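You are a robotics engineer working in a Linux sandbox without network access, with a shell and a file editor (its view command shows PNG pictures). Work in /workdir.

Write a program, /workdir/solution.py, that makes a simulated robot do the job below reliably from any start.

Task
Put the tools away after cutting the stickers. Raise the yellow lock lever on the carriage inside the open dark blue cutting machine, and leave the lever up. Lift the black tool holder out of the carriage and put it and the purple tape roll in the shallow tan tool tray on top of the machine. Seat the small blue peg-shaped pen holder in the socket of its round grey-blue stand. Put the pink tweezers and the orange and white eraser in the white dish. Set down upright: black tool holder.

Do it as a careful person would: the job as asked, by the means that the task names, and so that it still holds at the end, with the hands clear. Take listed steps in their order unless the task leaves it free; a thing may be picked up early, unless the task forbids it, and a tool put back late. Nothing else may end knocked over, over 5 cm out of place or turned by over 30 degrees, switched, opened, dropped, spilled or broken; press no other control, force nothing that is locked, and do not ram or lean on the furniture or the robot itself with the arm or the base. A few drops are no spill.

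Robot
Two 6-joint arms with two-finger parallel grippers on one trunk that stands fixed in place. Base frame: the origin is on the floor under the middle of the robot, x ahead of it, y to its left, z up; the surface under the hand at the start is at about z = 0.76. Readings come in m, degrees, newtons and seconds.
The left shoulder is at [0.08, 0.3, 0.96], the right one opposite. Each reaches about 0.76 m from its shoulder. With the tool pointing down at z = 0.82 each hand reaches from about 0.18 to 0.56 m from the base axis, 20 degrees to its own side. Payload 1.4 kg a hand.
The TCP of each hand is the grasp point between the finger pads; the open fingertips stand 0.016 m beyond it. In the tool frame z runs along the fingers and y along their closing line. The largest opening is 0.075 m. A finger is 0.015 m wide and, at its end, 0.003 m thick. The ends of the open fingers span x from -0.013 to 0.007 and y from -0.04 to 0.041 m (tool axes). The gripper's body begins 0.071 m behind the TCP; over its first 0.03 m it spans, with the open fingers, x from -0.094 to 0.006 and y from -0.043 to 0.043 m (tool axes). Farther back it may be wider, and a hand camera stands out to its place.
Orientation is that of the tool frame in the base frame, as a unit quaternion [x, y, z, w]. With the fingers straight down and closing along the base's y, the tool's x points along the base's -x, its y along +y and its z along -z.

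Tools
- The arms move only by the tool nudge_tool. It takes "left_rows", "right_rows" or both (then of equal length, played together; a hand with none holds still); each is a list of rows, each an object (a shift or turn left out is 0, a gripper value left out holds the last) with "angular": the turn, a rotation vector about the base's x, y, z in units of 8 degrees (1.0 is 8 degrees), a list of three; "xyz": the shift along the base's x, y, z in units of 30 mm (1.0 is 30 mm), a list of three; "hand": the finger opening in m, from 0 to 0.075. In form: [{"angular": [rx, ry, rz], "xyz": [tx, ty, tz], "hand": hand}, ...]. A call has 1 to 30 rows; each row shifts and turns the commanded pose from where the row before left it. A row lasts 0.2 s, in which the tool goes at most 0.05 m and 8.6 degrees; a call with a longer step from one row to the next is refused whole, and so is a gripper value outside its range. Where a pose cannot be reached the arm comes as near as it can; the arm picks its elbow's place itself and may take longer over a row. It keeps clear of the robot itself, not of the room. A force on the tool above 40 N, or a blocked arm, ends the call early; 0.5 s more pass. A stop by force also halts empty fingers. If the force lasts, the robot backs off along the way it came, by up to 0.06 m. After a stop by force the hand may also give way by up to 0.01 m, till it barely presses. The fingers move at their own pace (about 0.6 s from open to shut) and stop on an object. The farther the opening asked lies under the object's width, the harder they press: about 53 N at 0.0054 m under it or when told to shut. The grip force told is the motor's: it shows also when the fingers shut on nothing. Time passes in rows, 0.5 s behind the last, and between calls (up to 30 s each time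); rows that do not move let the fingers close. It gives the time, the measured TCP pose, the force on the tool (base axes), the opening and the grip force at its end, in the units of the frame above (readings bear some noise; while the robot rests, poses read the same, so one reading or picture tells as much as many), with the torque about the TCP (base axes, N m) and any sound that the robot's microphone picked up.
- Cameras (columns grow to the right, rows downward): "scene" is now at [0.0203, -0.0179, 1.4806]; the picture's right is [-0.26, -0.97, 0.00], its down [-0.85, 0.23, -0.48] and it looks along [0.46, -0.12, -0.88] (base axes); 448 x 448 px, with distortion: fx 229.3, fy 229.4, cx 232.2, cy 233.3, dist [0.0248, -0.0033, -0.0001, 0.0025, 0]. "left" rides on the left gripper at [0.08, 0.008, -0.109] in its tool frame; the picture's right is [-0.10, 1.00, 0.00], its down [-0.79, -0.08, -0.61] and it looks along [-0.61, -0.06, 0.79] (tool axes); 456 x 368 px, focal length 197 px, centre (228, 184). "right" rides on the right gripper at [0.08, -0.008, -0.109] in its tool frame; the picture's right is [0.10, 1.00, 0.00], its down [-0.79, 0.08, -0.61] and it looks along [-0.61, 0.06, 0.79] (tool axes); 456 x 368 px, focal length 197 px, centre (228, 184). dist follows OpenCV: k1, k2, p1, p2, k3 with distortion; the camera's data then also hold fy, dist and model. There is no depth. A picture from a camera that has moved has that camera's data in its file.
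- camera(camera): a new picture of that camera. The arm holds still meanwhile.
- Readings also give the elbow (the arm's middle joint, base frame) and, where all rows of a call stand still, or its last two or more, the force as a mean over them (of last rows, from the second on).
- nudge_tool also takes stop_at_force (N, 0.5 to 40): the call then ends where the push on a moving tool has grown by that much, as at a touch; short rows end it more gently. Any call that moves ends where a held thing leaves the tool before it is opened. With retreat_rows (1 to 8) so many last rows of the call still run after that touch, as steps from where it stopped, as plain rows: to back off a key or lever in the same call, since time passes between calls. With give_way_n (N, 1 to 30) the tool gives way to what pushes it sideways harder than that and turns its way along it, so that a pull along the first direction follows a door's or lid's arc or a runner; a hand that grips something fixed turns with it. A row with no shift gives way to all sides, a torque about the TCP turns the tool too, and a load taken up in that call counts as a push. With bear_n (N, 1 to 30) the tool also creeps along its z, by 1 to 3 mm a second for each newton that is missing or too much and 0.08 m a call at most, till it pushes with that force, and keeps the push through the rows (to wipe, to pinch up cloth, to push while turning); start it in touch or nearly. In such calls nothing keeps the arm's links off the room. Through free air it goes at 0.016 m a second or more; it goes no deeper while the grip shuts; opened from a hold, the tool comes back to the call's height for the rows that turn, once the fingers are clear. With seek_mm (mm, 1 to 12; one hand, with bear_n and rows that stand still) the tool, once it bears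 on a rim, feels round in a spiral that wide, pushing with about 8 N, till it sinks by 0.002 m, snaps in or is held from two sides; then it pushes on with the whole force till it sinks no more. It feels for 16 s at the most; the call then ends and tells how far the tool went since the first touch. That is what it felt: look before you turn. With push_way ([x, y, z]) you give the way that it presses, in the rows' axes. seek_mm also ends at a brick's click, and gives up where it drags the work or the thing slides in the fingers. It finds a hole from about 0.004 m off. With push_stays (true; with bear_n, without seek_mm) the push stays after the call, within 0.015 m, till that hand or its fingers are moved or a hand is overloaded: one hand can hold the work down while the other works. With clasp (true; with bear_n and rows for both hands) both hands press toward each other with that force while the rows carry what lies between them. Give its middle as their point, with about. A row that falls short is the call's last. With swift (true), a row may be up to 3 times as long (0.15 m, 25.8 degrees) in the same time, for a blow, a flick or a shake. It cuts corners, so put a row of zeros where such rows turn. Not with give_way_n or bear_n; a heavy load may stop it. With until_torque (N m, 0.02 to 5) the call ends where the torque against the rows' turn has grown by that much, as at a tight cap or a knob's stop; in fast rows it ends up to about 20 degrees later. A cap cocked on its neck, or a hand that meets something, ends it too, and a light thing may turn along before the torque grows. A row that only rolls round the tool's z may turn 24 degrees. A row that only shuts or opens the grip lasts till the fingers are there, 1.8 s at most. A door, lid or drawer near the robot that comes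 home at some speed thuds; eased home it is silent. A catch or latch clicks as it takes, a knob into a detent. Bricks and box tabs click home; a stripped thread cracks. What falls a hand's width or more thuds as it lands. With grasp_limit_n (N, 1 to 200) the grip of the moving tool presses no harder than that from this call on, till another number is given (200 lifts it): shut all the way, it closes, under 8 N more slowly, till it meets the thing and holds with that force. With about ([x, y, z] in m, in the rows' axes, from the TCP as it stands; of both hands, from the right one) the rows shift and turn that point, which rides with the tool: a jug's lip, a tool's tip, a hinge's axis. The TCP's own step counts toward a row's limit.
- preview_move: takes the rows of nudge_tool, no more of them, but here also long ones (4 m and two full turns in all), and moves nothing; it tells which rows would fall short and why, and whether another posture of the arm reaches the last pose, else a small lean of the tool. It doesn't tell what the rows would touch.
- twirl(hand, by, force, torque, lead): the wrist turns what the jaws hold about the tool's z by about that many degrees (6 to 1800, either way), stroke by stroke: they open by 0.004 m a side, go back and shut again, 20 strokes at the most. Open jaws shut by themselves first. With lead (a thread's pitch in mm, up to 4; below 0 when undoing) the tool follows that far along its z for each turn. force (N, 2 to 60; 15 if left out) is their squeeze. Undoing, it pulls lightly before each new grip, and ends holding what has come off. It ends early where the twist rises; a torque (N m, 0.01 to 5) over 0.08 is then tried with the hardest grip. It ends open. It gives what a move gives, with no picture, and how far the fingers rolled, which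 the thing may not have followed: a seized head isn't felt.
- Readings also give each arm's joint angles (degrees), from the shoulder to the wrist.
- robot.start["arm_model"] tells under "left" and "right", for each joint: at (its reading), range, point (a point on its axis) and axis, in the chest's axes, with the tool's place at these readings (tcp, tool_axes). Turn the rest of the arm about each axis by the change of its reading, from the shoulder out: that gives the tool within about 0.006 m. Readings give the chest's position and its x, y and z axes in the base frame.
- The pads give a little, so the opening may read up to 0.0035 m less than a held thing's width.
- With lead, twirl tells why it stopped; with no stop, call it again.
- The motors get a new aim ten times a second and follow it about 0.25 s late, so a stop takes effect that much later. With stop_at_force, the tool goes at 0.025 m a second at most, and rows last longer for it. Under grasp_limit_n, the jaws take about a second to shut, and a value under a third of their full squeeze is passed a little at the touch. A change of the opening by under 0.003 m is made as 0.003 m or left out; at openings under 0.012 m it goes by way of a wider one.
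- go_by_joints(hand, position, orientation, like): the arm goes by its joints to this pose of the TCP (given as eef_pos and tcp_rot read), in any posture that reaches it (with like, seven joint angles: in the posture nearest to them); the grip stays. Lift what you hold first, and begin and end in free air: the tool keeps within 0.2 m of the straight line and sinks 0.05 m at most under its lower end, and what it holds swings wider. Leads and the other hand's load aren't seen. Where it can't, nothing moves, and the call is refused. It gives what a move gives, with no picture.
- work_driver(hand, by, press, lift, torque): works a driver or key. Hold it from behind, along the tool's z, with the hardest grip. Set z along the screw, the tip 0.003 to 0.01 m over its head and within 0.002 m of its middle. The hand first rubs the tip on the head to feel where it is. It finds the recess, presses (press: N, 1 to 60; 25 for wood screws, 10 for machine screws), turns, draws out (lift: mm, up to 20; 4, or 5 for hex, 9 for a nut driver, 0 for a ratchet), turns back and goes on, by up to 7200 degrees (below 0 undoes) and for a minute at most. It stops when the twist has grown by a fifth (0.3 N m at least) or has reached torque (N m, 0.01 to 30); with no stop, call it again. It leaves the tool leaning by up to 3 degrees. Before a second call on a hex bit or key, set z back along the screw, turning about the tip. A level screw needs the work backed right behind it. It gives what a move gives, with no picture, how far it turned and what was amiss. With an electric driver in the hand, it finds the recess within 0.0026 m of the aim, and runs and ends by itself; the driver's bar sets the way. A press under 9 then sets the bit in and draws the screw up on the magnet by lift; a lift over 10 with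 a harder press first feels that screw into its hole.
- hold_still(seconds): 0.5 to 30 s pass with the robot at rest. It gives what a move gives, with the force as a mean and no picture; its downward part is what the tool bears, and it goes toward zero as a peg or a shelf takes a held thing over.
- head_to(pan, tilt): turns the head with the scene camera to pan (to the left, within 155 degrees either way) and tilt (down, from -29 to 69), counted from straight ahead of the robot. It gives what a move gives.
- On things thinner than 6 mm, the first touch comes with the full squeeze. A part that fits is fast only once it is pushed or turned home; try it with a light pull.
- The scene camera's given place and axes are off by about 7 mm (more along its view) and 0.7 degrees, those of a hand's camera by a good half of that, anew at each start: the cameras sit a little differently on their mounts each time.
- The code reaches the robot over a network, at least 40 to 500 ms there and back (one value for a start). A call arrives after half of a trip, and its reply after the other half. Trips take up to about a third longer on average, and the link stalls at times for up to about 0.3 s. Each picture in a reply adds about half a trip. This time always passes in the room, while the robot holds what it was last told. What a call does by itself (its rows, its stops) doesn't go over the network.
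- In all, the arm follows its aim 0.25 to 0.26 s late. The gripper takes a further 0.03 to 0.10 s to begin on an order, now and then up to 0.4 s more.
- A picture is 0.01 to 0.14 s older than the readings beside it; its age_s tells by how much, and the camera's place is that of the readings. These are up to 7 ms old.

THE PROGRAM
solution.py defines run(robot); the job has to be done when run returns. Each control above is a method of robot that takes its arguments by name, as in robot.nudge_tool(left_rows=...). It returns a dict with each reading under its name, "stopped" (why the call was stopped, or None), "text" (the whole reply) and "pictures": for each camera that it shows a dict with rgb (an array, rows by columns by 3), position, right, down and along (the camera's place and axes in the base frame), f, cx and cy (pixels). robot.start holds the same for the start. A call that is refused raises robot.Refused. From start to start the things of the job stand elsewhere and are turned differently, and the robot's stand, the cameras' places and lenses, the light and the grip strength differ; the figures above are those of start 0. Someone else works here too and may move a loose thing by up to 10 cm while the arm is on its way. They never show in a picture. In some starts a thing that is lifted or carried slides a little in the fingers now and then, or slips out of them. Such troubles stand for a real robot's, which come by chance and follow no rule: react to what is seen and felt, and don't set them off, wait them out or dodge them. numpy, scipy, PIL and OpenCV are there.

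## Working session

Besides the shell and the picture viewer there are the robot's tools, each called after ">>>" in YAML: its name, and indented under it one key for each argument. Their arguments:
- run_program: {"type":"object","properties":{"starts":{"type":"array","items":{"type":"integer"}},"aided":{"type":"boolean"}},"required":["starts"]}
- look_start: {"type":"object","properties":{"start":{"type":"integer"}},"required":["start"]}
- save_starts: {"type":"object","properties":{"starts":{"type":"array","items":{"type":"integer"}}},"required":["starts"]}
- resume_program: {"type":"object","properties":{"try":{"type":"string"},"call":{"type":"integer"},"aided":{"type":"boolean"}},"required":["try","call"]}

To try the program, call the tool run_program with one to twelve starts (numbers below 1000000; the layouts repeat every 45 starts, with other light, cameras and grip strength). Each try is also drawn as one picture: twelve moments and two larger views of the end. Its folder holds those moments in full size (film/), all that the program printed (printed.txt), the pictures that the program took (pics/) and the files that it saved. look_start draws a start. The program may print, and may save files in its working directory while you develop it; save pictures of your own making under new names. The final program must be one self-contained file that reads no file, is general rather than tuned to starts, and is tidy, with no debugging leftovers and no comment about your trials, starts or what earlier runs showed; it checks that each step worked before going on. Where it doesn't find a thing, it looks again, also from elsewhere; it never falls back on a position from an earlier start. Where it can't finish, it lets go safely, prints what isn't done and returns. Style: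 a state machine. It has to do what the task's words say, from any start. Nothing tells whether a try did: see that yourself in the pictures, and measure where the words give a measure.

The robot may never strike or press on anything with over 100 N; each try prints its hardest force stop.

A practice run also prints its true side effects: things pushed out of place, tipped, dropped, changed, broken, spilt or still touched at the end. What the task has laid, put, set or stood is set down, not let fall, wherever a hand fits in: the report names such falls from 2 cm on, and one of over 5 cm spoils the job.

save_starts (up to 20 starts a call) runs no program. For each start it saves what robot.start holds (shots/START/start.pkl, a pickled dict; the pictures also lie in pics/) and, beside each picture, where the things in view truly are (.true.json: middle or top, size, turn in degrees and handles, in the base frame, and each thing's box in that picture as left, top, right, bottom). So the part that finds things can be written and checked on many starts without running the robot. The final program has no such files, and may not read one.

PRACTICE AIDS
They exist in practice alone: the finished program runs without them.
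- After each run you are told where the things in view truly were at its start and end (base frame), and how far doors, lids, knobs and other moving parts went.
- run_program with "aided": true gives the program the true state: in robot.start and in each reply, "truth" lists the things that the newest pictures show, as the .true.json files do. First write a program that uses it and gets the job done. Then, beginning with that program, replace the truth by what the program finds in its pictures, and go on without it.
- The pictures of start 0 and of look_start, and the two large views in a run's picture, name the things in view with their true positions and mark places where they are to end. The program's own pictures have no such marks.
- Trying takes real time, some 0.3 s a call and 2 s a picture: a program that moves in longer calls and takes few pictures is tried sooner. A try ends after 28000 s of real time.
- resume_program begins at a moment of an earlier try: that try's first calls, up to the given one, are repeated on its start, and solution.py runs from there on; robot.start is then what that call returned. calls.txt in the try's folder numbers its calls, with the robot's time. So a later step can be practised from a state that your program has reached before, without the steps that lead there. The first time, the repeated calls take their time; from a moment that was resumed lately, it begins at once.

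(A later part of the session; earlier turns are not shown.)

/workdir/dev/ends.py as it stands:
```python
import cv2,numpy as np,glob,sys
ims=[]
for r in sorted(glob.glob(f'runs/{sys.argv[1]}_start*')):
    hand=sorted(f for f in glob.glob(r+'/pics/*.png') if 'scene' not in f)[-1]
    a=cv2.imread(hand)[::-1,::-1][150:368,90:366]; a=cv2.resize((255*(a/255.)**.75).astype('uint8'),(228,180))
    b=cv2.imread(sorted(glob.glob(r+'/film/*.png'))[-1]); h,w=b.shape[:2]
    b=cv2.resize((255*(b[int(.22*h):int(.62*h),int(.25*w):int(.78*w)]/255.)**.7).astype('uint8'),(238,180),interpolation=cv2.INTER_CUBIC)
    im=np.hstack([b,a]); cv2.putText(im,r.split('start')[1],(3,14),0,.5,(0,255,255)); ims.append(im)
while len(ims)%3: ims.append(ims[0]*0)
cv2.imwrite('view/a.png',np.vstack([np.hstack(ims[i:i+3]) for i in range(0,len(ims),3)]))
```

View /workdir/view/a.png

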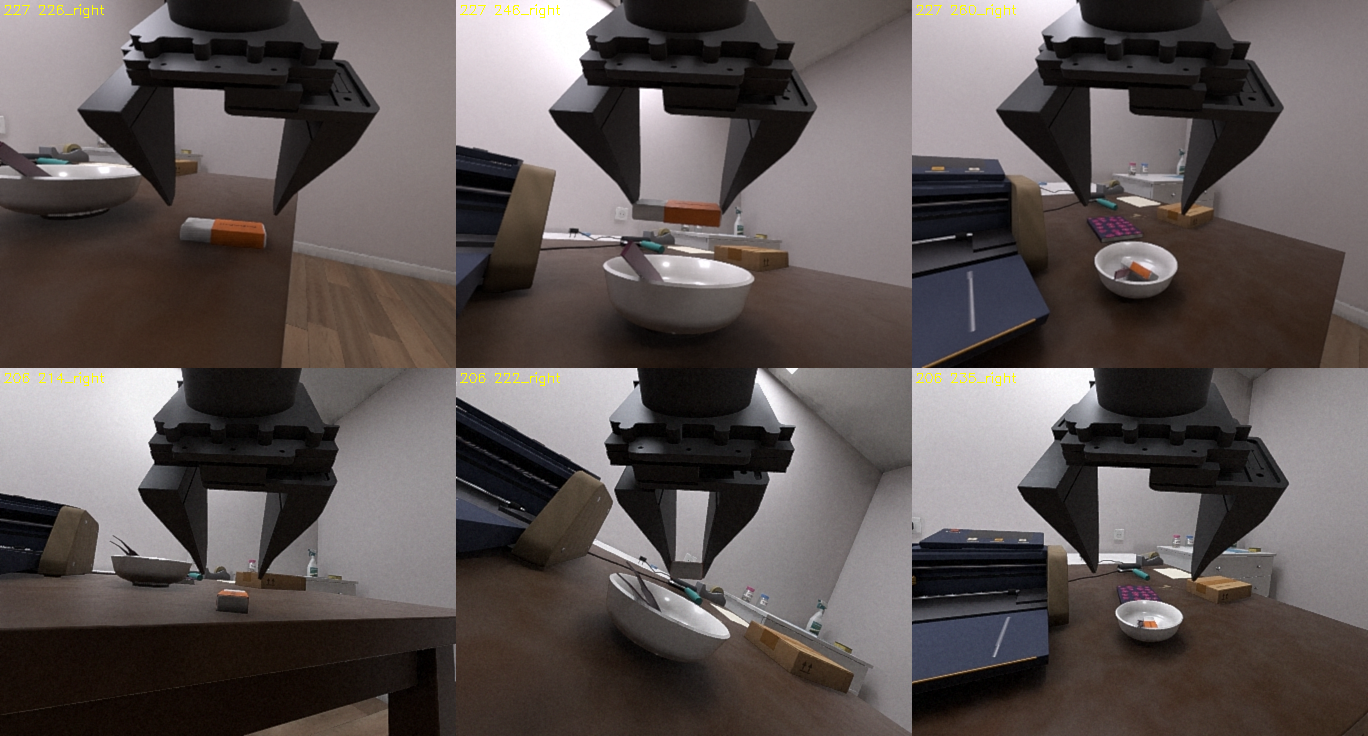

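View /workdir/view/b.png

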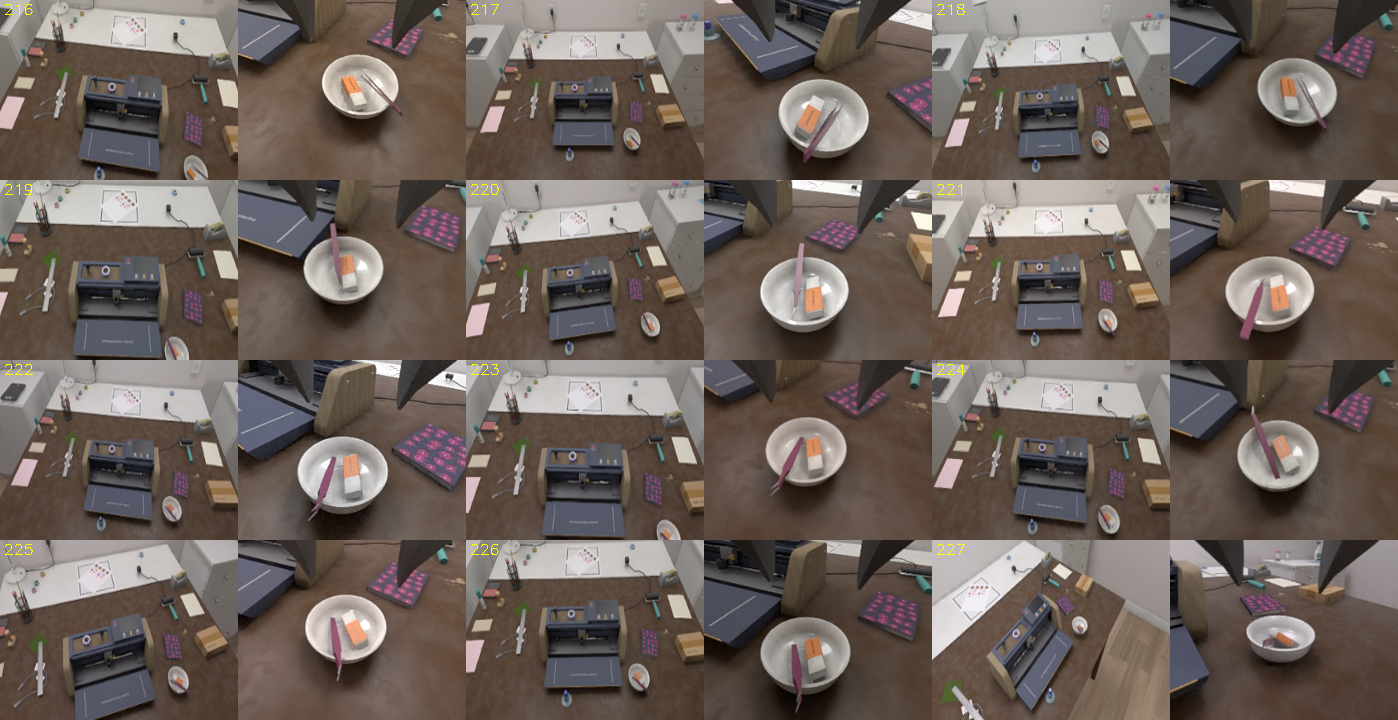

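>>> run_program:
  starts: [228,229,230,231,232,233,234,235,236,237,238,239]

```text
start 228: the program ran to its end; ended at 384 s after 205 calls; force stops 0; side effects: none; picture: runs/052_start228/film.png
truly, at the start (base frame, m): washi tape middle [0.427, 0.295, 0.767], turned 25.0 degrees; plotter tool tray top [0.753, 0.1, 0.886], turned -90.0 degrees; holder lock lever middle [0.678, -0.004, 0.84], turned to 0.0 degrees (shut 0.0, open 75.0); contour holder middle [0.679, 0.01, 0.829], turned -90.0 degrees; pen holder middle [0.349, 0.241, 0.785], turned 82.0 degrees; holder stand top [0.44, 0.1, 0.764], turned -90.0 degrees; craft tweezers middle [0.383, -0.23, 0.761], turned 97.0 degrees; sorting dish middle [0.504, -0.373, 0.781], turned -180.0 degrees; eraser middle [0.356, -0.423, 0.766], turned -34.0 degrees; tweezer leg middle [0.384, -0.238, 0.765], turned to -0.0 degrees (shut 0.0, open 3.0); holder stand middle [0.44, 0.1, 0.775], turned -90.0 degrees; plotter front cover middle [0.546, 0.0, 0.783], turned to 119.6 degrees (shut 0.0, open 120.0); notebook cover middle [0.712, -0.458, 0.772], turned to -0.0 degrees (shut 0.0, open 180.0); feed key middle [0.721, -0.098, 0.91], slid to -0.0 (shut 0.0, open 0.002); data lead connector middle [0.657, 0.564, 0.764], turned 117.0 degrees; plotter control panel middle [0.753, -0.126, 0.911], turned to 12.0 degrees (shut 12.0, open 62.0)
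truly, at the end (base frame, m): washi tape middle [0.754, 0.07, 0.893], turned 46.0 degrees; plotter tool tray top [0.753, 0.1, 0.886], turned -90.0 degrees; holder lock lever middle [0.688, -0.018, 0.84], turned to 75.0 degrees (shut 0.0, open 75.0); contour holder middle [0.751, 0.169, 0.911], turned -85.0 degrees; pen holder middle [0.441, 0.101, 0.789], turned 92.0 degrees; holder stand top [0.44, 0.101, 0.764], turned -89.0 degrees; sorting dish middle [0.504, -0.373, 0.781], turned -180.0 degrees; eraser middle [0.499, -0.363, 0.777], turned 31.0 degrees; tweezer leg middle [0.489, -0.401, 0.8], turned to -0.0 degrees (shut 0.0, open 3.0)
truly, parts that move: holder lock lever turns from 0 (shut) to 75 (open) degrees: 0 at the start, 0 to 75 on the way, 75 at the end; tweezer leg turns from 0 (shut) to 3 (open) degrees: -0 at the start, -0 to 0.5 on the way, -0 at the end; plotter front cover turns from 0 (shut) to 120 (open) degrees: 119.6 at the start, 119.6 to 119.6 on the way, 119.6 at the end; notebook cover turns from 0 (shut) to 180 (open) degrees: -0 at the start, -0 to -0 on the way, -0 at the end; feed key slides from 0 (shut) to 2 (open) mm: -0 at the start, -0 to -0 on the way, -0 at the end; plotter control panel turns from 12 (shut) to 62 (open) degrees: 12 at the start, 12 to 12 on the way, 12 at the end; plotter carriage slides from -52 (shut) to 252 (open) mm: 90 at the start, 90 to 90.5 on the way, 90.2 at the end; start key slides from 0 (shut) to 2 (open) mm: -0 at the start, -0 to -0 on the way, -0 at the end

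start 229: the program ran to its end; ended at 473 s after 202 calls; force stops 0; side effects: none; picture: runs/052_start229/film.png
truly, at the start (base frame, m): washi tape middle [0.422, 0.251, 0.767], turned -163.0 degrees; plotter tool tray top [0.703, 0.05, 0.886], turned -90.0 degrees; holder lock lever middle [0.628, -0.054, 0.84], turned to 0.0 degrees (shut 0.0, open 75.0); contour holder middle [0.629, -0.04, 0.829], turned -90.0 degrees; pen holder middle [0.292, 0.211, 0.785], turned -35.0 degrees; holder stand top [0.39, 0.05, 0.764], turned -90.0 degrees; sorting dish middle [0.455, -0.408, 0.781], turned 176.0 degrees; eraser middle [0.269, -0.457, 0.766], turned 80.0 degrees; tweezer leg middle [0.409, -0.291, 0.765], turned to -0.0 degrees (shut 0.0, open 3.0); holder stand middle [0.39, 0.05, 0.775], turned -90.0 degrees; plotter front cover middle [0.496, -0.05, 0.783], turned to 119.6 degrees (shut 0.0, open 120.0); feed key middle [0.671, -0.148, 0.91], slid to -0.0 (shut 0.0, open 0.002); data lead connector middle [0.607, 0.514, 0.764], turned 117.0 degrees; plotter control panel middle [0.703, -0.176, 0.911], turned to 12.0 degrees (shut 12.0, open 62.0); data lead middle [0.685, 0.419, 0.763]; notebook cover middle [0.662, -0.508, 0.772], turned to -0.0 degrees (shut 0.0, open 180.0)
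truly, at the end (base frame, m): washi tape middle [0.701, 0.022, 0.893], turned -153.0 degrees; plotter tool tray top [0.703, 0.05, 0.886], turned -90.0 degrees; holder lock lever middle [0.638, -0.07, 0.84], turned to 74.7 degrees (shut 0.0, open 75.0); contour holder middle [0.697, 0.12, 0.911], turned -100.0 degrees; pen holder middle [0.391, 0.049, 0.789], turned -5.0 degrees; holder stand top [0.391, 0.05, 0.764], turned -89.0 degrees; craft tweezers middle [0.443, -0.431, 0.795], turned 21.0 degrees; sorting dish middle [0.455, -0.408, 0.781], turned 175.0 degrees; eraser middle [0.448, -0.395, 0.778], turned -149.0 degrees; tweezer leg middle [0.435, -0.43, 0.797], turned to -0.0 degrees (shut 0.0, open 3.0)
truly, parts that move: holder lock lever turns from 0 (shut) to 75 (open) degrees: 0 at the start, 0 to 75 on the way, 74.7 at the end; tweezer leg turns from 0 (shut) to 3 (open) degrees: -0 at the start, -0 to 0.4 on the way, -0 at the end; plotter front cover turns from 0 (shut) to 120 (open) degrees: 119.6 at the start, 119.6 to 119.6 on the way, 119.6 at the end; feed key slides from 0 (shut) to 2 (open) mm: -0 at the start, -0 to -0 on the way, -0 at the end; plotter control panel turns from 12 (shut) to 62 (open) degrees: 12 at the start, 12 to 12 on the way, 12 at the end; notebook cover turns from 0 (shut) to 180 (open) degrees: -0 at the start, -0 to -0 on the way, -0 at the end; plotter carriage slides from -52 (shut) to 252 (open) mm: 90 at the start, 90 to 92.3 on the way, 92.3 at the end; power key slides from 0 (shut) to 2 (open) mm: -0 at the start, -0 to -0 on the way, -0 at the end

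start 230: the program ran to its end; ended at 475 s after 206 calls; force stops 0; side effects: none; picture: runs/052_start230/film.png
truly, at the start (base frame, m): washi tape middle [0.5, 0.358, 0.767], turned 178.0 degrees; plotter tool tray top [0.753, 0.1, 0.886], turned -90.0 degrees; holder lock lever middle [0.678, -0.004, 0.84], turned to 0.0 degrees (shut 0.0, open 75.0); contour holder middle [0.679, 0.01, 0.829], turned -90.0 degrees; pen holder middle [0.353, 0.309, 0.785], turned 113.0 degrees; holder stand top [0.44, 0.1, 0.764], turned -90.0 degrees; craft tweezers middle [0.406, -0.066, 0.761], turned -68.0 degrees; sorting dish middle [0.476, -0.317, 0.781], turned 38.0 degrees; eraser middle [0.34, -0.26, 0.766], turned 38.0 degrees; holder stand middle [0.44, 0.1, 0.775], turned -90.0 degrees; tweezer leg middle [0.403, -0.059, 0.765], turned to -0.0 degrees (shut 0.0, open 3.0); plotter front cover middle [0.546, 0.0, 0.783], turned to 119.6 degrees (shut 0.0, open 120.0); notebook cover middle [0.712, -0.458, 0.772], turned to -0.0 degrees (shut 0.0, open 180.0); flowered notebook middle [0.712, -0.458, 0.765], turned -104.0 degrees; feed key middle [0.721, -0.098, 0.91], slid to -0.0 (shut 0.0, open 0.002); data lead connector middle [0.657, 0.564, 0.764], turned 117.0 degrees
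truly, at the end (base frame, m): washi tape middle [0.751, 0.071, 0.893], turned 178.0 degrees; plotter tool tray top [0.753, 0.1, 0.886], turned -90.0 degrees; holder lock lever middle [0.688, -0.019, 0.84], turned to 74.8 degrees (shut 0.0, open 75.0); contour holder middle [0.749, 0.169, 0.911], turned -98.0 degrees; pen holder middle [0.44, 0.1, 0.789], turned 113.0 degrees; holder stand top [0.44, 0.1, 0.764], turned -90.0 degrees; sorting dish middle [0.476, -0.317, 0.781], turned 38.0 degrees; eraser middle [0.483, -0.329, 0.778], turned 21.0 degrees
truly, parts that move: holder lock lever turns from 0 (shut) to 75 (open) degrees: 0 at the start, 0 to 75 on the way, 74.8 at the end; tweezer leg turns from 0 (shut) to 3 (open) degrees: -0 at the start, -0 to 0.7 on the way, -0 at the end; plotter front cover turns from 0 (shut) to 120 (open) degrees: 119.6 at the start, 119.6 to 119.6 on the way, 119.6 at the end; notebook cover turns from 0 (shut) to 180 (open) degrees: -0 at the start, -0 to -0 on the way, -0 at the end; feed key slides from 0 (shut) to 2 (open) mm: -0 at the start, -0 to -0 on the way, -0 at the end; plotter control panel turns from 12 (shut) to 62 (open) degrees: 12 at the start, 12 to 12 on the way, 12 at the end; start key slides from 0 (shut) to 2 (open) mm: -0 at the start, -0 to -0 on the way, -0 at the end; home key slides from 0 (shut) to 2 (open) mm: -0 at the start, -0 to -0 on the way, -0 at the end

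start 231: the program ran to its end; ended at 434 s after 210 calls; force stops 0; side effects: none; picture: runs/052_start231/film.png
truly, at the start (base frame, m): washi tape middle [0.344, 0.533, 0.767], turned -1.0 degrees; plotter tool tray top [0.653, 0.3, 0.886], turned -90.0 degrees; holder lock lever middle [0.578, 0.196, 0.84], turned to 0.0 degrees (shut 0.0, open 75.0); contour holder middle [0.579, 0.21, 0.829], turned -90.0 degrees; pen holder middle [0.454, 0.491, 0.785], turned 7.0 degrees; holder stand top [0.34, 0.3, 0.764], turned -90.0 degrees; sorting dish middle [0.402, -0.196, 0.781], turned 1.0 degrees; eraser middle [0.427, -0.099, 0.766], turned 21.0 degrees; notebook cover middle [0.612, -0.258, 0.772], turned to -0.0 degrees (shut 0.0, open 180.0); flowered notebook middle [0.612, -0.258, 0.765], turned -104.0 degrees; small parcel middle [0.57, -0.52, 0.78], turned -85.0 degrees; holder stand middle [0.34, 0.3, 0.775], turned -90.0 degrees; data lead connector middle [0.557, 0.764, 0.764], turned 117.0 degrees; home key middle [0.621, 0.018, 0.91], slid to -0.0 (shut 0.0, open 0.002); data lead middle [0.635, 0.669, 0.763]; tweezer leg middle [0.335, 0.115, 0.765], turned to -0.0 degrees (shut 0.0, open 3.0)
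truly, at the end (base frame, m): washi tape middle [0.653, 0.327, 0.893], turned 28.0 degrees; plotter tool tray top [0.653, 0.3, 0.886], turned -90.0 degrees; holder lock lever middle [0.588, 0.182, 0.84], turned to 75.0 degrees (shut 0.0, open 75.0); contour holder middle [0.651, 0.23, 0.911], turned -132.0 degrees; pen holder middle [0.342, 0.299, 0.789], turned 17.0 degrees; holder stand top [0.341, 0.298, 0.764], turned -89.0 degrees; craft tweezers middle [0.375, -0.197, 0.794], turned -141.0 degrees; sorting dish middle [0.402, -0.196, 0.781], turned 1.0 degrees; eraser middle [0.411, -0.205, 0.777], turned 41.0 degrees; small parcel middle [0.57, -0.52, 0.78], turned -85.0 degrees
truly, parts that move: holder lock lever turns from 0 (shut) to 75 (open) degrees: 0 at the start, 0 to 75 on the way, 75 at the end; notebook cover turns from 0 (shut) to 180 (open) degrees: -0 at the start, -0 to -0 on the way, -0 at the end; home key slides from 0 (shut) to 2 (open) mm: -0 at the start, -0 to -0 on the way, -0 at the end; tweezer leg turns from 0 (shut) to 3 (open) degrees: -0 at the start, -0 to -0 on the way, -0 at the end; plotter carriage slides from -52 (shut) to 252 (open) mm: 90 at the start, 90 to 90.5 on the way, 90.5 at the end; plotter front cover turns from 0 (shut) to 120 (open) degrees: 119.6 at the start, 119.6 to 119.6 on the way, 119.6 at the end; plotter control panel turns from 12 (shut) to 62 (open) degrees: 12 at the start, 12 to 12 on the way, 12 at the end; feed key slides from 0 (shut) to 2 (open) mm: -0 at the start, -0 to -0 on the way, -0 at the end
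Setback: someone has moved the tweezers

start 232: the program ran to its end; ended at 446 s after 192 calls; force stops 0; side effects: none; picture: runs/052_start232/film.png
truly, at the start (base frame, m): washi tape middle [0.464, 0.474, 0.767], turned 81.0 degrees; plotter tool tray top [0.753, 0.15, 0.886], turned -90.0 degrees; holder lock lever middle [0.678, 0.046, 0.84], turned to 0.0 degrees (shut 0.0, open 75.0); contour holder middle [0.679, 0.06, 0.829], turned -90.0 degrees; pen holder middle [0.438, 0.232, 0.785], turned 30.0 degrees; holder stand top [0.44, 0.15, 0.764], turned -90.0 degrees; craft tweezers middle [0.441, -0.046, 0.761], turned -93.0 degrees; sorting dish middle [0.495, -0.294, 0.781], turned 115.0 degrees; eraser middle [0.359, -0.19, 0.766], turned -161.0 degrees; holder stand middle [0.44, 0.15, 0.775], turned -90.0 degrees; tweezer leg middle [0.441, -0.039, 0.765], turned to -0.0 degrees (shut 0.0, open 3.0); plotter front cover middle [0.546, 0.05, 0.783], turned to 119.6 degrees (shut 0.0, open 120.0); notebook cover middle [0.712, -0.408, 0.772], turned to -0.0 degrees (shut 0.0, open 180.0); flowered notebook middle [0.712, -0.408, 0.765], turned -104.0 degrees; home key middle [0.721, -0.132, 0.91], slid to -0.0 (shut 0.0, open 0.002); plotter carriage middle [0.701, 0.059, 0.837], slid to 0.09 (shut -0.052, open 0.252)
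truly, at the end (base frame, m): washi tape middle [0.755, 0.121, 0.893], turned 83.0 degrees; plotter tool tray top [0.753, 0.15, 0.886], turned -90.0 degrees; holder lock lever middle [0.688, 0.032, 0.84], turned to 75.0 degrees (shut 0.0, open 75.0); contour holder middle [0.749, 0.22, 0.911], turned -87.0 degrees; pen holder middle [0.443, 0.147, 0.789], turned 39.0 degrees; holder stand top [0.442, 0.148, 0.764], turned -89.0 degrees; craft tweezers middle [0.467, -0.294, 0.793], turned -145.0 degrees; sorting dish middle [0.495, -0.293, 0.781], turned 114.0 degrees; eraser middle [0.504, -0.302, 0.777], turned -134.0 degrees
truly, parts that move: holder lock lever turns from 0 (shut) to 75 (open) degrees: 0 at the start, 0 to 75 on the way, 75 at the end; tweezer leg turns from 0 (shut) to 3 (open) degrees: -0 at the start, -0 to 1.1 on the way, -0 at the end; plotter front cover turns from 0 (shut) to 120 (open) degrees: 119.6 at the start, 119.6 to 119.6 on the way, 119.6 at the end; notebook cover turns from 0 (shut) to 180 (open) degrees: -0 at the start, -0 to -0 on the way, -0 at the end; home key slides from 0 (shut) to 2 (open) mm: -0 at the start, -0 to -0 on the way, -0 at the end; plotter carriage slides from -52 (shut) to 252 (open) mm: 90 at the start, 89.9 to 90.5 on the way, 90.5 at the end; start key slides from 0 (shut) to 2 (open) mm: -0 at the start, -0 to -0 on the way, -0 at the end; feed key slides from 0 (shut) to 2 (open) mm: -0 at the start, -0 to -0 on the way, -0 at the end

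start 233: the program ran to its end; ended at 459 s after 220 calls; force stops 0; side effects: none; picture: runs/052_start233/film.png
truly, at the start (base frame, m): washi tape middle [0.578, 0.43, 0.767], turned 132.0 degrees; plotter tool tray top [0.753, 0.1, 0.886], turned -90.0 degrees; holder lock lever middle [0.678, -0.004, 0.84], turned to 0.0 degrees (shut 0.0, open 75.0); contour holder middle [0.679, 0.01, 0.829], turned -90.0 degrees; pen holder middle [0.482, 0.326, 0.785], turned 101.0 degrees; holder stand top [0.44, 0.1, 0.764], turned -90.0 degrees; craft tweezers middle [0.441, -0.208, 0.761], turned 99.0 degrees; sorting dish middle [0.53, -0.468, 0.781], turned 118.0 degrees; eraser middle [0.464, -0.339, 0.766], turned 162.0 degrees; tweezer leg middle [0.442, -0.216, 0.765], turned to -0.0 degrees (shut 0.0, open 3.0); plotter front cover middle [0.546, 0.0, 0.783], turned to 119.6 degrees (shut 0.0, open 120.0); data lead connector middle [0.657, 0.564, 0.764], turned 117.0 degrees; start key middle [0.721, -0.14, 0.91], slid to -0.0 (shut 0.0, open 0.002); notebook cover middle [0.712, -0.458, 0.772], turned to -0.0 degrees (shut 0.0, open 180.0); feed key middle [0.721, -0.098, 0.91], slid to -0.0 (shut 0.0, open 0.002); plotter control panel middle [0.753, -0.126, 0.911], turned to 12.0 degrees (shut 12.0, open 62.0)
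truly, at the end (base frame, m): washi tape middle [0.75, 0.07, 0.893], turned 143.0 degrees; plotter tool tray top [0.753, 0.1, 0.886], turned -90.0 degrees; holder lock lever middle [0.688, -0.019, 0.84], turned to 74.9 degrees (shut 0.0, open 75.0); contour holder middle [0.753, 0.168, 0.911], turned -88.0 degrees; pen holder middle [0.441, 0.099, 0.789], turned 100.0 degrees; holder stand top [0.441, 0.099, 0.764], turned -90.0 degrees; craft tweezers middle [0.539, -0.435, 0.793], turned 49.0 degrees; sorting dish middle [0.53, -0.468, 0.781], turned 119.0 degrees; eraser middle [0.537, -0.478, 0.777], turned -150.0 degrees; tweezer leg middle [0.533, -0.442, 0.794], turned to -0.0 degrees (shut 0.0, open 3.0)
truly, parts that move: holder lock lever turns from 0 (shut) to 75 (open) degrees: 0 at the start, 0 to 75 on the way, 74.9 at the end; tweezer leg turns from 0 (shut) to 3 (open) degrees: -0 at the start, -0 to -0 on the way, -0 at the end; plotter front cover turns from 0 (shut) to 120 (open) degrees: 119.6 at the start, 119.6 to 119.6 on the way, 119.6 at the end; start key slides from 0 (shut) to 2 (open) mm: -0 at the start, -0 to -0 on the way, -0 at the end; notebook cover turns from 0 (shut) to 180 (open) degrees: -0 at the start, -0 to -0 on the way, -0 at the end; feed key slides from 0 (shut) to 2 (open) mm: -0 at the start, -0 to -0 on the way, -0 at the end; plotter control panel turns from 12 (shut) to 62 (open) degrees: 12 at the start, 12 to 12 on the way, 12 at the end; home key slides from 0 (shut) to 2 (open) mm: -0 at the start, -0 to -0 on the way, -0 at the end
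Setback: someone has moved the tweezers

start 234: the program ran to its end; ended at 375 s after 197 calls; force stops 0; side effects: none; picture: runs/052_start234/film.png
truly, at the start (base frame, m): washi tape middle [0.474, 0.424, 0.767], turned -109.0 degrees; plotter tool tray top [0.653, 0.2, 0.886], turned -90.0 degrees; contour holder middle [0.579, 0.11, 0.829], turned -90.0 degrees; pen holder middle [0.282, 0.271, 0.785], turned -106.0 degrees; holder stand top [0.34, 0.2, 0.764], turned -90.0 degrees; sorting dish middle [0.411, -0.354, 0.781], turned -130.0 degrees; eraser middle [0.345, -0.138, 0.766], turned 3.0 degrees; notebook cover middle [0.612, -0.358, 0.772], turned to -0.0 degrees (shut 0.0, open 180.0); flowered notebook middle [0.612, -0.358, 0.765], turned -104.0 degrees; tweezer leg middle [0.241, -0.099, 0.765], turned to -0.0 degrees (shut 0.0, open 3.0); home key middle [0.621, -0.082, 0.91], slid to -0.0 (shut 0.0, open 0.002); data lead connector middle [0.557, 0.664, 0.764], turned 117.0 degrees; start key middle [0.621, -0.04, 0.91], slid to -0.0 (shut 0.0, open 0.002); plotter control panel middle [0.653, -0.026, 0.911], turned to 12.0 degrees (shut 12.0, open 62.0); feed key middle [0.621, 0.002, 0.91], slid to -0.0 (shut 0.0, open 0.002); small parcel middle [0.57, -0.62, 0.78], turned -85.0 degrees
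truly, at the end (base frame, m): washi tape middle [0.652, 0.17, 0.893], turned -98.0 degrees; plotter tool tray top [0.653, 0.2, 0.886], turned -90.0 degrees; holder lock lever middle [0.588, 0.081, 0.84], turned to 75.0 degrees (shut 0.0, open 75.0); contour holder middle [0.652, 0.27, 0.911], turned -88.0 degrees; pen holder middle [0.339, 0.201, 0.789], turned -76.0 degrees; holder stand top [0.339, 0.201, 0.764], turned -89.0 degrees; craft tweezers middle [0.417, -0.385, 0.795], turned 58.0 degrees; sorting dish middle [0.411, -0.354, 0.781], turned -130.0 degrees; eraser middle [0.405, -0.348, 0.776], turned 46.0 degrees; tweezer leg middle [0.412, -0.389, 0.801], turned to -0.0 degrees (shut 0.0, open 3.0); small parcel middle [0.57, -0.62, 0.78], turned -85.0 degrees
truly, parts that move: notebook cover turns from 0 (shut) to 180 (open) degrees: -0 at the start, -0 to -0 on the way, -0 at the end; tweezer leg turns from 0 (shut) to 3 (open) degrees: -0 at the start, -0 to 0.6 on the way, -0 at the end; home key slides from 0 (shut) to 2 (open) mm: -0 at the start, -0 to -0 on the way, -0 at the end; start key slides from 0 (shut) to 2 (open) mm: -0 at the start, -0 to -0 on the way, -0 at the end; plotter control panel turns from 12 (shut) to 62 (open) degrees: 12 at the start, 12 to 12 on the way, 12 at the end; feed key slides from 0 (shut) to 2 (open) mm: -0 at the start, -0 to -0 on the way, -0 at the end; plotter front cover turns from 0 (shut) to 120 (open) degrees: 119.6 at the start, 119.6 to 119.6 on the way, 119.6 at the end; plotter carriage slides from -52 (shut) to 252 (open) mm: 90 at the start, 90 to 91.3 on the way, 91.3 at the end

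start 235: the program ran to its end; ended at 369 s after 197 calls; force stops 0; side effects: none; picture: runs/052_start235/film.png
truly, at the start (base frame, m): washi tape middle [0.476, 0.432, 0.767], turned -50.0 degrees; plotter tool tray top [0.703, 0.15, 0.886], turned -90.0 degrees; holder lock lever middle [0.628, 0.046, 0.84], turned to 0.0 degrees (shut 0.0, open 75.0); contour holder middle [0.629, 0.06, 0.829], turned -90.0 degrees; pen holder middle [0.279, 0.263, 0.785], turned 174.0 degrees; holder stand top [0.39, 0.15, 0.764], turned -90.0 degrees; craft tweezers middle [0.511, -0.271, 0.761], turned 76.0 degrees; sorting dish middle [0.405, -0.396, 0.781], turned -166.0 degrees; eraser middle [0.387, -0.28, 0.766], turned -9.0 degrees; tweezer leg middle [0.509, -0.278, 0.765], turned to -0.0 degrees (shut 0.0, open 3.0); notebook cover middle [0.662, -0.408, 0.772], turned to -0.0 degrees (shut 0.0, open 180.0); flowered notebook middle [0.662, -0.408, 0.765], turned -104.0 degrees; home key middle [0.671, -0.132, 0.91], slid to -0.0 (shut 0.0, open 0.002); data lead connector middle [0.607, 0.614, 0.764], turned 117.0 degrees; start key middle [0.671, -0.09, 0.91], slid to -0.0 (shut 0.0, open 0.002); feed key middle [0.671, -0.048, 0.91], slid to -0.0 (shut 0.0, open 0.002)
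truly, at the end (base frame, m): washi tape middle [0.7, 0.12, 0.893], turned -41.0 degrees; plotter tool tray top [0.703, 0.15, 0.886], turned -90.0 degrees; holder lock lever middle [0.638, 0.032, 0.84], turned to 75.0 degrees (shut 0.0, open 75.0); contour holder middle [0.701, 0.219, 0.911], turned -89.0 degrees; pen holder middle [0.39, 0.15, 0.789], turned -157.0 degrees; holder stand top [0.39, 0.15, 0.764], turned -89.0 degrees; craft tweezers middle [0.405, -0.427, 0.794], turned 49.0 degrees; sorting dish middle [0.405, -0.396, 0.781], turned -166.0 degrees; eraser middle [0.398, -0.388, 0.777], turned 42.0 degrees; tweezer leg middle [0.4, -0.431, 0.8], turned to -0.0 degrees (shut 0.0, open 3.0)
truly, parts that move: holder lock lever turns from 0 (shut) to 75 (open) degrees: 0 at the start, 0 to 75 on the way, 75 at the end; tweezer leg turns from 0 (shut) to 3 (open) degrees: -0 at the start, -0 to 0.7 on the way, -0 at the end; notebook cover turns from 0 (shut) to 180 (open) degrees: -0 at the start, -0 to -0 on the way, -0 at the end; home key slides from 0 (shut) to 2 (open) mm: -0 at the start, -0 to -0 on the way, -0 at the end; start key slides from 0 (shut) to 2 (open) mm: -0 at the start, -0 to -0 on the way, -0 at the end; feed key slides from 0 (shut) to 2 (open) mm: -0 at the start, -0 to -0 on the way, -0 at the end; plotter front cover turns from 0 (shut) to 120 (open) degrees: 119.6 at the start, 119.6 to 119.6 on the way, 119.6 at the end; plotter control panel turns from 12 (shut) to 62 (open) degrees: 12 at the start, 12 to 12 on the way, 12 at the end

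start 236: the program ran to its end; ended at 376 s after 185 calls; force stops 0; side effects: none; picture: runs/052_start236/film.png
truly, at the start (base frame, m): washi tape middle [0.432, 0.402, 0.767], turned 132.0 degrees; plotter tool tray top [0.653, 0.1, 0.886], turned -90.0 degrees; holder lock lever middle [0.578, -0.004, 0.84], turned to 0.0 degrees (shut 0.0, open 75.0); contour holder middle [0.579, 0.01, 0.829], turned -90.0 degrees; pen holder middle [0.254, 0.317, 0.785], turned 101.0 degrees; holder stand top [0.34, 0.1, 0.764], turned -90.0 degrees; craft tweezers middle [0.269, -0.184, 0.761], turned -100.0 degrees; sorting dish middle [0.414, -0.403, 0.781], turned -159.0 degrees; eraser middle [0.25, -0.288, 0.766], turned -166.0 degrees; tweezer leg middle [0.271, -0.177, 0.765], turned to -0.0 degrees (shut 0.0, open 3.0); holder stand middle [0.34, 0.1, 0.775], turned -90.0 degrees; start key middle [0.621, -0.14, 0.91], slid to -0.0 (shut 0.0, open 0.002); notebook cover middle [0.612, -0.458, 0.772], turned to -0.0 degrees (shut 0.0, open 180.0); flowered notebook middle [0.612, -0.458, 0.765], turned -104.0 degrees; feed key middle [0.621, -0.098, 0.91], slid to -0.0 (shut 0.0, open 0.002); plotter control panel middle [0.653, -0.126, 0.911], turned to 12.0 degrees (shut 12.0, open 62.0)
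truly, at the end (base frame, m): washi tape middle [0.652, 0.071, 0.893], turned 122.0 degrees; plotter tool tray top [0.653, 0.1, 0.886], turned -90.0 degrees; holder lock lever middle [0.588, -0.019, 0.84], turned to 74.5 degrees (shut 0.0, open 75.0); contour holder middle [0.652, 0.169, 0.911], turned -128.0 degrees; pen holder middle [0.341, 0.099, 0.789], turned 151.0 degrees; holder stand top [0.34, 0.1, 0.764], turned -90.0 degrees; craft tweezers middle [0.432, -0.382, 0.793], turned -150.0 degrees; sorting dish middle [0.414, -0.403, 0.781], turned -160.0 degrees; eraser middle [0.422, -0.411, 0.778], turned -152.0 degrees; tweezer leg middle [0.437, -0.379, 0.799], turned to -0.0 degrees (shut 0.0, open 3.0); data lead connector middle [0.557, 0.564, 0.764], turned 117.0 degrees
truly, parts that move: holder lock lever turns from 0 (shut) to 75 (open) degrees: 0 at the start, 0 to 75 on the way, 74.5 at the end; tweezer leg turns from 0 (shut) to 3 (open) degrees: -0 at the start, -0 to -0 on the way, -0 at the end; start key slides from 0 (shut) to 2 (open) mm: -0 at the start, -0 to -0 on the way, -0 at the end; notebook cover turns from 0 (shut) to 180 (open) degrees: -0 at the start, -0 to -0 on the way, -0 at the end; feed key slides from 0 (shut) to 2 (open) mm: -0 at the start, -0 to -0 on the way, -0 at the end; plotter control panel turns from 12 (shut) to 62 (open) degrees: 12 at the start, 12 to 12 on the way, 12 at the end; plotter front cover turns from 0 (shut) to 120 (open) degrees: 119.6 at the start, 119.6 to 119.6 on the way, 119.6 at the end; power key slides from 0 (shut) to 2 (open) mm: -0 at the start, -0 to -0 on the way, -0 at the end

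start 237: the program ran to its end; ended at 1006 s after 369 calls; force stops 0; side effects: none; picture: runs/052_start237/film.png
truly, at the start (base frame, m): washi tape middle [0.553, 0.5, 0.767], turned -46.0 degrees; plotter tool tray top [0.803, 0.15, 0.886], turned -90.0 degrees; holder lock lever middle [0.728, 0.046, 0.84], turned to 0.0 degrees (shut 0.0, open 75.0); contour holder middle [0.729, 0.06, 0.829], turned -90.0 degrees; pen holder middle [0.416, 0.201, 0.785], turned -162.0 degrees; holder stand top [0.49, 0.15, 0.764], turned -90.0 degrees; craft tweezers middle [0.457, -0.084, 0.761], turned 103.0 degrees; sorting dish middle [0.49, -0.385, 0.781], turned 164.0 degrees; eraser middle [0.468, -0.243, 0.766], turned -47.0 degrees; holder stand middle [0.49, 0.15, 0.775], turned -90.0 degrees; tweezer leg middle [0.459, -0.092, 0.765], turned to -0.0 degrees (shut 0.0, open 3.0); plotter front cover middle [0.596, 0.05, 0.783], turned to 119.6 degrees (shut 0.0, open 120.0); notebook cover middle [0.762, -0.408, 0.772], turned to -0.0 degrees (shut 0.0, open 180.0); flowered notebook middle [0.762, -0.408, 0.765], turned -104.0 degrees; home key middle [0.771, -0.132, 0.91], slid to -0.0 (shut 0.0, open 0.002); start key middle [0.771, -0.09, 0.91], slid to -0.0 (shut 0.0, open 0.002)
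truly, at the end (base frame, m): washi tape middle [0.797, 0.122, 0.893], turned -36.0 degrees; plotter tool tray top [0.803, 0.15, 0.886], turned -90.0 degrees; holder lock lever middle [0.738, 0.034, 0.84], turned to 75.0 degrees (shut 0.0, open 75.0); contour holder middle [0.785, 0.219, 0.911], turned -75.0 degrees; pen holder middle [0.488, 0.15, 0.789], turned -162.0 degrees; holder stand top [0.488, 0.15, 0.764], turned -90.0 degrees; craft tweezers middle [0.482, -0.411, 0.795], turned 29.0 degrees; sorting dish middle [0.49, -0.385, 0.781], turned 164.0 degrees; eraser middle [0.482, -0.371, 0.778], turned 28.0 degrees; tweezer leg middle [0.474, -0.411, 0.797], turned to -0.0 degrees (shut 0.0, open 3.0)
truly, parts that move: holder lock lever turns from 0 (shut) to 75 (open) degrees: 0 at the start, 0 to 75 on the way, 75 at the end; tweezer leg turns from 0 (shut) to 3 (open) degrees: -0 at the start, -0 to 0.1 on the way, -0 at the end; plotter front cover turns from 0 (shut) to 120 (open) degrees: 119.6 at the start, 119.6 to 119.6 on the way, 119.6 at the end; notebook cover turns from 0 (shut) to 180 (open) degrees: -0 at the start, -0 to -0 on the way, -0 at the end; home key slides from 0 (shut) to 2 (open) mm: -0 at the start, -0 to -0 on the way, -0 at the end; start key slides from 0 (shut) to 2 (open) mm: -0 at the start, -0 to -0 on the way, -0 at the end; plotter carriage slides from -52 (shut) to 252 (open) mm: 90 at the start, 88.5 to 90.4 on the way, 88.5 at the end; feed key slides from 0 (shut) to 2 (open) mm: -0 at the start, -0 to -0 on the way, -0 at the end
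Setback: the lock lever is not yet at its stop
Setback: the fingers did not get the black tool holder
Setback: lost sight of the black tool holder
Setback: the black tool holder can't be found

start 238: the program ran to its end; ended at 398 s after 203 calls; force stops 0; side effects: none; picture: runs/052_start238/film.png
truly, at the start (base frame, m): washi tape middle [0.424, 0.402, 0.767], turned -107.0 degrees; plotter tool tray top [0.753, 0.1, 0.886], turned -90.0 degrees; holder lock lever middle [0.678, -0.004, 0.84], turned to 0.0 degrees (shut 0.0, open 75.0); contour holder middle [0.679, 0.01, 0.829], turned -90.0 degrees; pen holder middle [0.519, 0.323, 0.785], turned 24.0 degrees; holder stand top [0.44, 0.1, 0.764], turned -90.0 degrees; craft tweezers middle [0.374, -0.13, 0.761], turned -135.0 degrees; sorting dish middle [0.508, -0.298, 0.781], turned 109.0 degrees; eraser middle [0.379, -0.224, 0.766], turned -77.0 degrees; tweezer leg middle [0.379, -0.125, 0.765], turned to -0.0 degrees (shut 0.0, open 3.0); holder stand middle [0.44, 0.1, 0.775], turned -90.0 degrees; plotter front cover middle [0.546, 0.0, 0.783], turned to 119.6 degrees (shut 0.0, open 120.0); start key middle [0.721, -0.14, 0.91], slid to -0.0 (shut 0.0, open 0.002); notebook cover middle [0.712, -0.458, 0.772], turned to -0.0 degrees (shut 0.0, open 180.0); feed key middle [0.721, -0.098, 0.91], slid to -0.0 (shut 0.0, open 0.002); data lead connector middle [0.657, 0.564, 0.764], turned 117.0 degrees
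truly, at the end (base frame, m): washi tape middle [0.755, 0.069, 0.893], turned -127.0 degrees; plotter tool tray top [0.753, 0.1, 0.886], turned -90.0 degrees; holder lock lever middle [0.688, -0.019, 0.84], turned to 75.0 degrees (shut 0.0, open 75.0); contour holder middle [0.751, 0.17, 0.911], turned -98.0 degrees; pen holder middle [0.443, 0.099, 0.789], turned 34.0 degrees; holder stand top [0.443, 0.099, 0.764], turned -90.0 degrees; craft tweezers middle [0.475, -0.288, 0.794], turned -162.0 degrees; sorting dish middle [0.508, -0.298, 0.781], turned 109.0 degrees; eraser middle [0.515, -0.309, 0.777], turned 34.0 degrees
truly, parts that move: holder lock lever turns from 0 (shut) to 75 (open) degrees: 0 at the start, 0 to 75 on the way, 75 at the end; tweezer leg turns from 0 (shut) to 3 (open) degrees: -0 at the start, -0 to 1 on the way, -0 at the end; plotter front cover turns from 0 (shut) to 120 (open) degrees: 119.6 at the start, 119.6 to 119.6 on the way, 119.6 at the end; start key slides from 0 (shut) to 2 (open) mm: -0 at the start, -0 to -0 on the way, -0 at the end; notebook cover turns from 0 (shut) to 180 (open) degrees: -0 at the start, -0 to -0 on the way, -0 at the end; feed key slides from 0 (shut) to 2 (open) mm: -0 at the start, -0 to -0 on the way, -0 at the end; plotter control panel turns from 12 (shut) to 62 (open) degrees: 12 at the start, 12 to 12 on the way, 12 at the end; home key slides from 0 (shut) to 2 (open) mm: -0 at the start, -0 to -0 on the way, -0 at the end

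start 239: the program ran to its end; ended at 476 s after 211 calls; force stops 0; side effects: none; picture: runs/052_start239/film.png
truly, at the start (base frame, m): washi tape middle [0.629, 0.372, 0.767], turned -125.0 degrees; plotter tool tray top [0.753, 0.1, 0.886], turned -90.0 degrees; holder lock lever middle [0.678, -0.004, 0.84], turned to 0.0 degrees (shut 0.0, open 75.0); contour holder middle [0.679, 0.01, 0.829], turned -90.0 degrees; pen holder middle [0.364, 0.292, 0.785], turned 90.0 degrees; holder stand top [0.44, 0.1, 0.764], turned -90.0 degrees; craft tweezers middle [0.374, -0.096, 0.761], turned -117.0 degrees; sorting dish middle [0.546, -0.387, 0.781], turned 178.0 degrees; eraser middle [0.446, -0.222, 0.766], turned 149.0 degrees; tweezer leg middle [0.378, -0.089, 0.765], turned to -0.0 degrees (shut 0.0, open 3.0); plotter front cover middle [0.546, 0.0, 0.783], turned to 119.6 degrees (shut 0.0, open 120.0); notebook cover middle [0.712, -0.458, 0.772], turned to -0.0 degrees (shut 0.0, open 180.0); feed key middle [0.721, -0.098, 0.91], slid to -0.0 (shut 0.0, open 0.002); plotter control panel middle [0.753, -0.126, 0.911], turned to 12.0 degrees (shut 12.0, open 62.0); holder stand middle [0.44, 0.1, 0.775], turned -90.0 degrees; blank card middle [0.665, 0.765, 0.761], its own corners [[0.574, 0.825, 0.76], [0.578, 0.698, 0.76], [0.756, 0.705, 0.76], [0.752, 0.832, 0.76]], 100% lying open
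truly, at the end (base frame, m): washi tape middle [0.752, 0.07, 0.893], turned -116.0 degrees; plotter tool tray top [0.753, 0.1, 0.886], turned -90.0 degrees; holder lock lever middle [0.688, -0.018, 0.84], turned to 75.0 degrees (shut 0.0, open 75.0); contour holder middle [0.749, 0.17, 0.911], turned -90.0 degrees; pen holder middle [0.441, 0.099, 0.789], turned -106.0 degrees; holder stand top [0.44, 0.099, 0.764], turned -89.0 degrees; craft tweezers middle [0.518, -0.378, 0.794], turned -162.0 degrees; sorting dish middle [0.546, -0.387, 0.781], turned 178.0 degrees; eraser middle [0.548, -0.399, 0.778], turned -153.0 degrees; tweezer leg middle [0.526, -0.376, 0.796], turned to -0.0 degrees (shut 0.0, open 3.0)
truly, parts that move: holder lock lever turns from 0 (shut) to 75 (open) degrees: 0 at the start, 0 to 75 on the way, 75 at the end; tweezer leg turns from 0 (shut) to 3 (open) degrees: -0 at the start, -0 to 0.7 on the way, -0 at the end; plotter front cover turns from 0 (shut) to 120 (open) degrees: 119.6 at the start, 119.6 to 119.6 on the way, 119.6 at the end; notebook cover turns from 0 (shut) to 180 (open) degrees: -0 at the start, -0 to -0 on the way, -0 at the end; feed key slides from 0 (shut) to 2 (open) mm: -0 at the start, -0 to -0 on the way, -0 at the end; plotter control panel turns from 12 (shut) to 62 (open) degrees: 12 at the start, 12 to 12 on the way, 12 at the end; plotter carriage slides from -52 (shut) to 252 (open) mm: 90 at the start, 90 to 90.3 on the way, 90.1 at the end; home key slides from 0 (shut) to 2 (open) mm: -0 at the start, -0 to -0 on the way, -0 at the end
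Setback: someone has moved the pen holder
```

```bash
cd /workdir && md5sum solution.py && python dev/ends.py 052 && ls runs | tail -5
```

```text
b5e9db4ecc9e3d625af13b262e78b406  solution.py
052_start235
052_start236
052_start237
052_start238
052_start239
```

View /workdir/view/a.png

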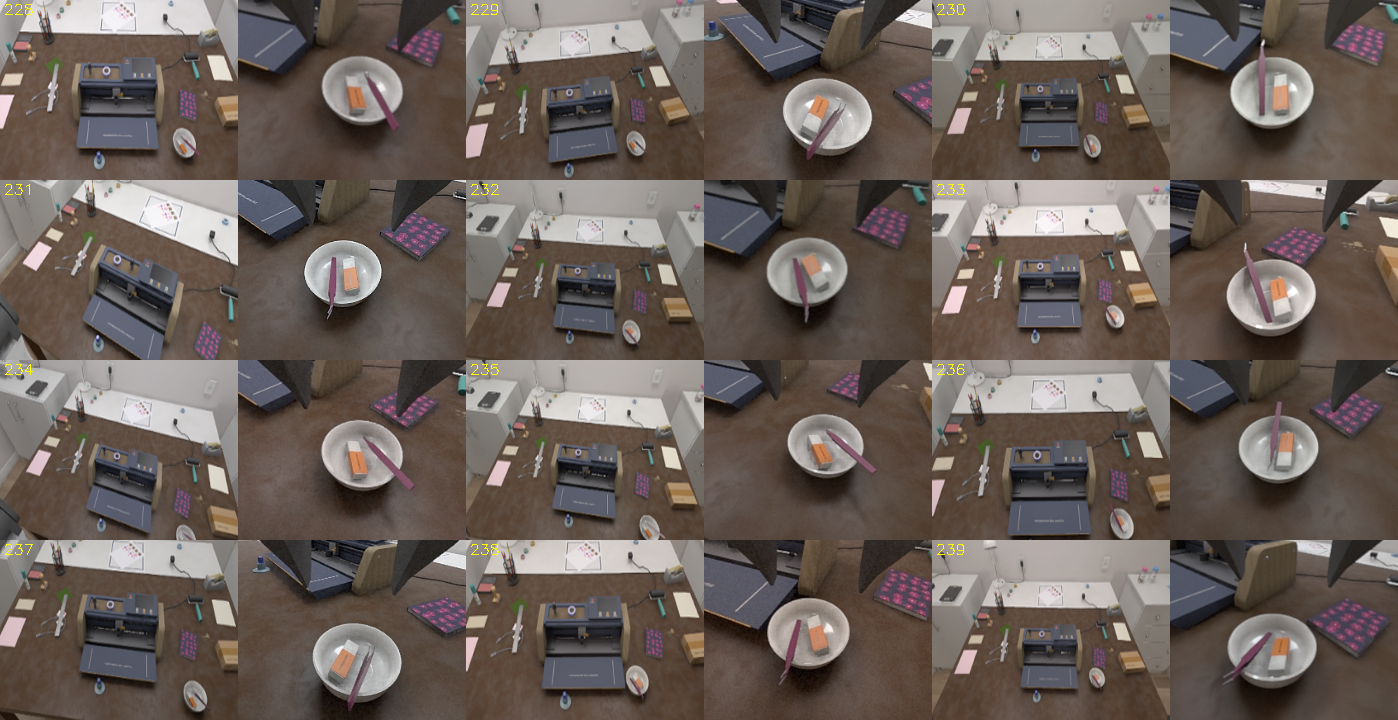

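```bash
cd /workdir && ls runs/052_start237 && cat runs/052_start237/printed.txt | head -60 && wc -l runs/052_start237/calls.txt && ls runs/052_start237/pics | grep png | wc -l
```

```text
calls.txt
film
film.png
pics
printed.txt
solution.py
Setback: the lock lever is not yet at its stop
Setback: the fingers did not get the black tool holder
Setback: lost sight of the black tool holder
Setback: the black tool holder can't be found
369 runs/052_start237/calls.txt
79
```

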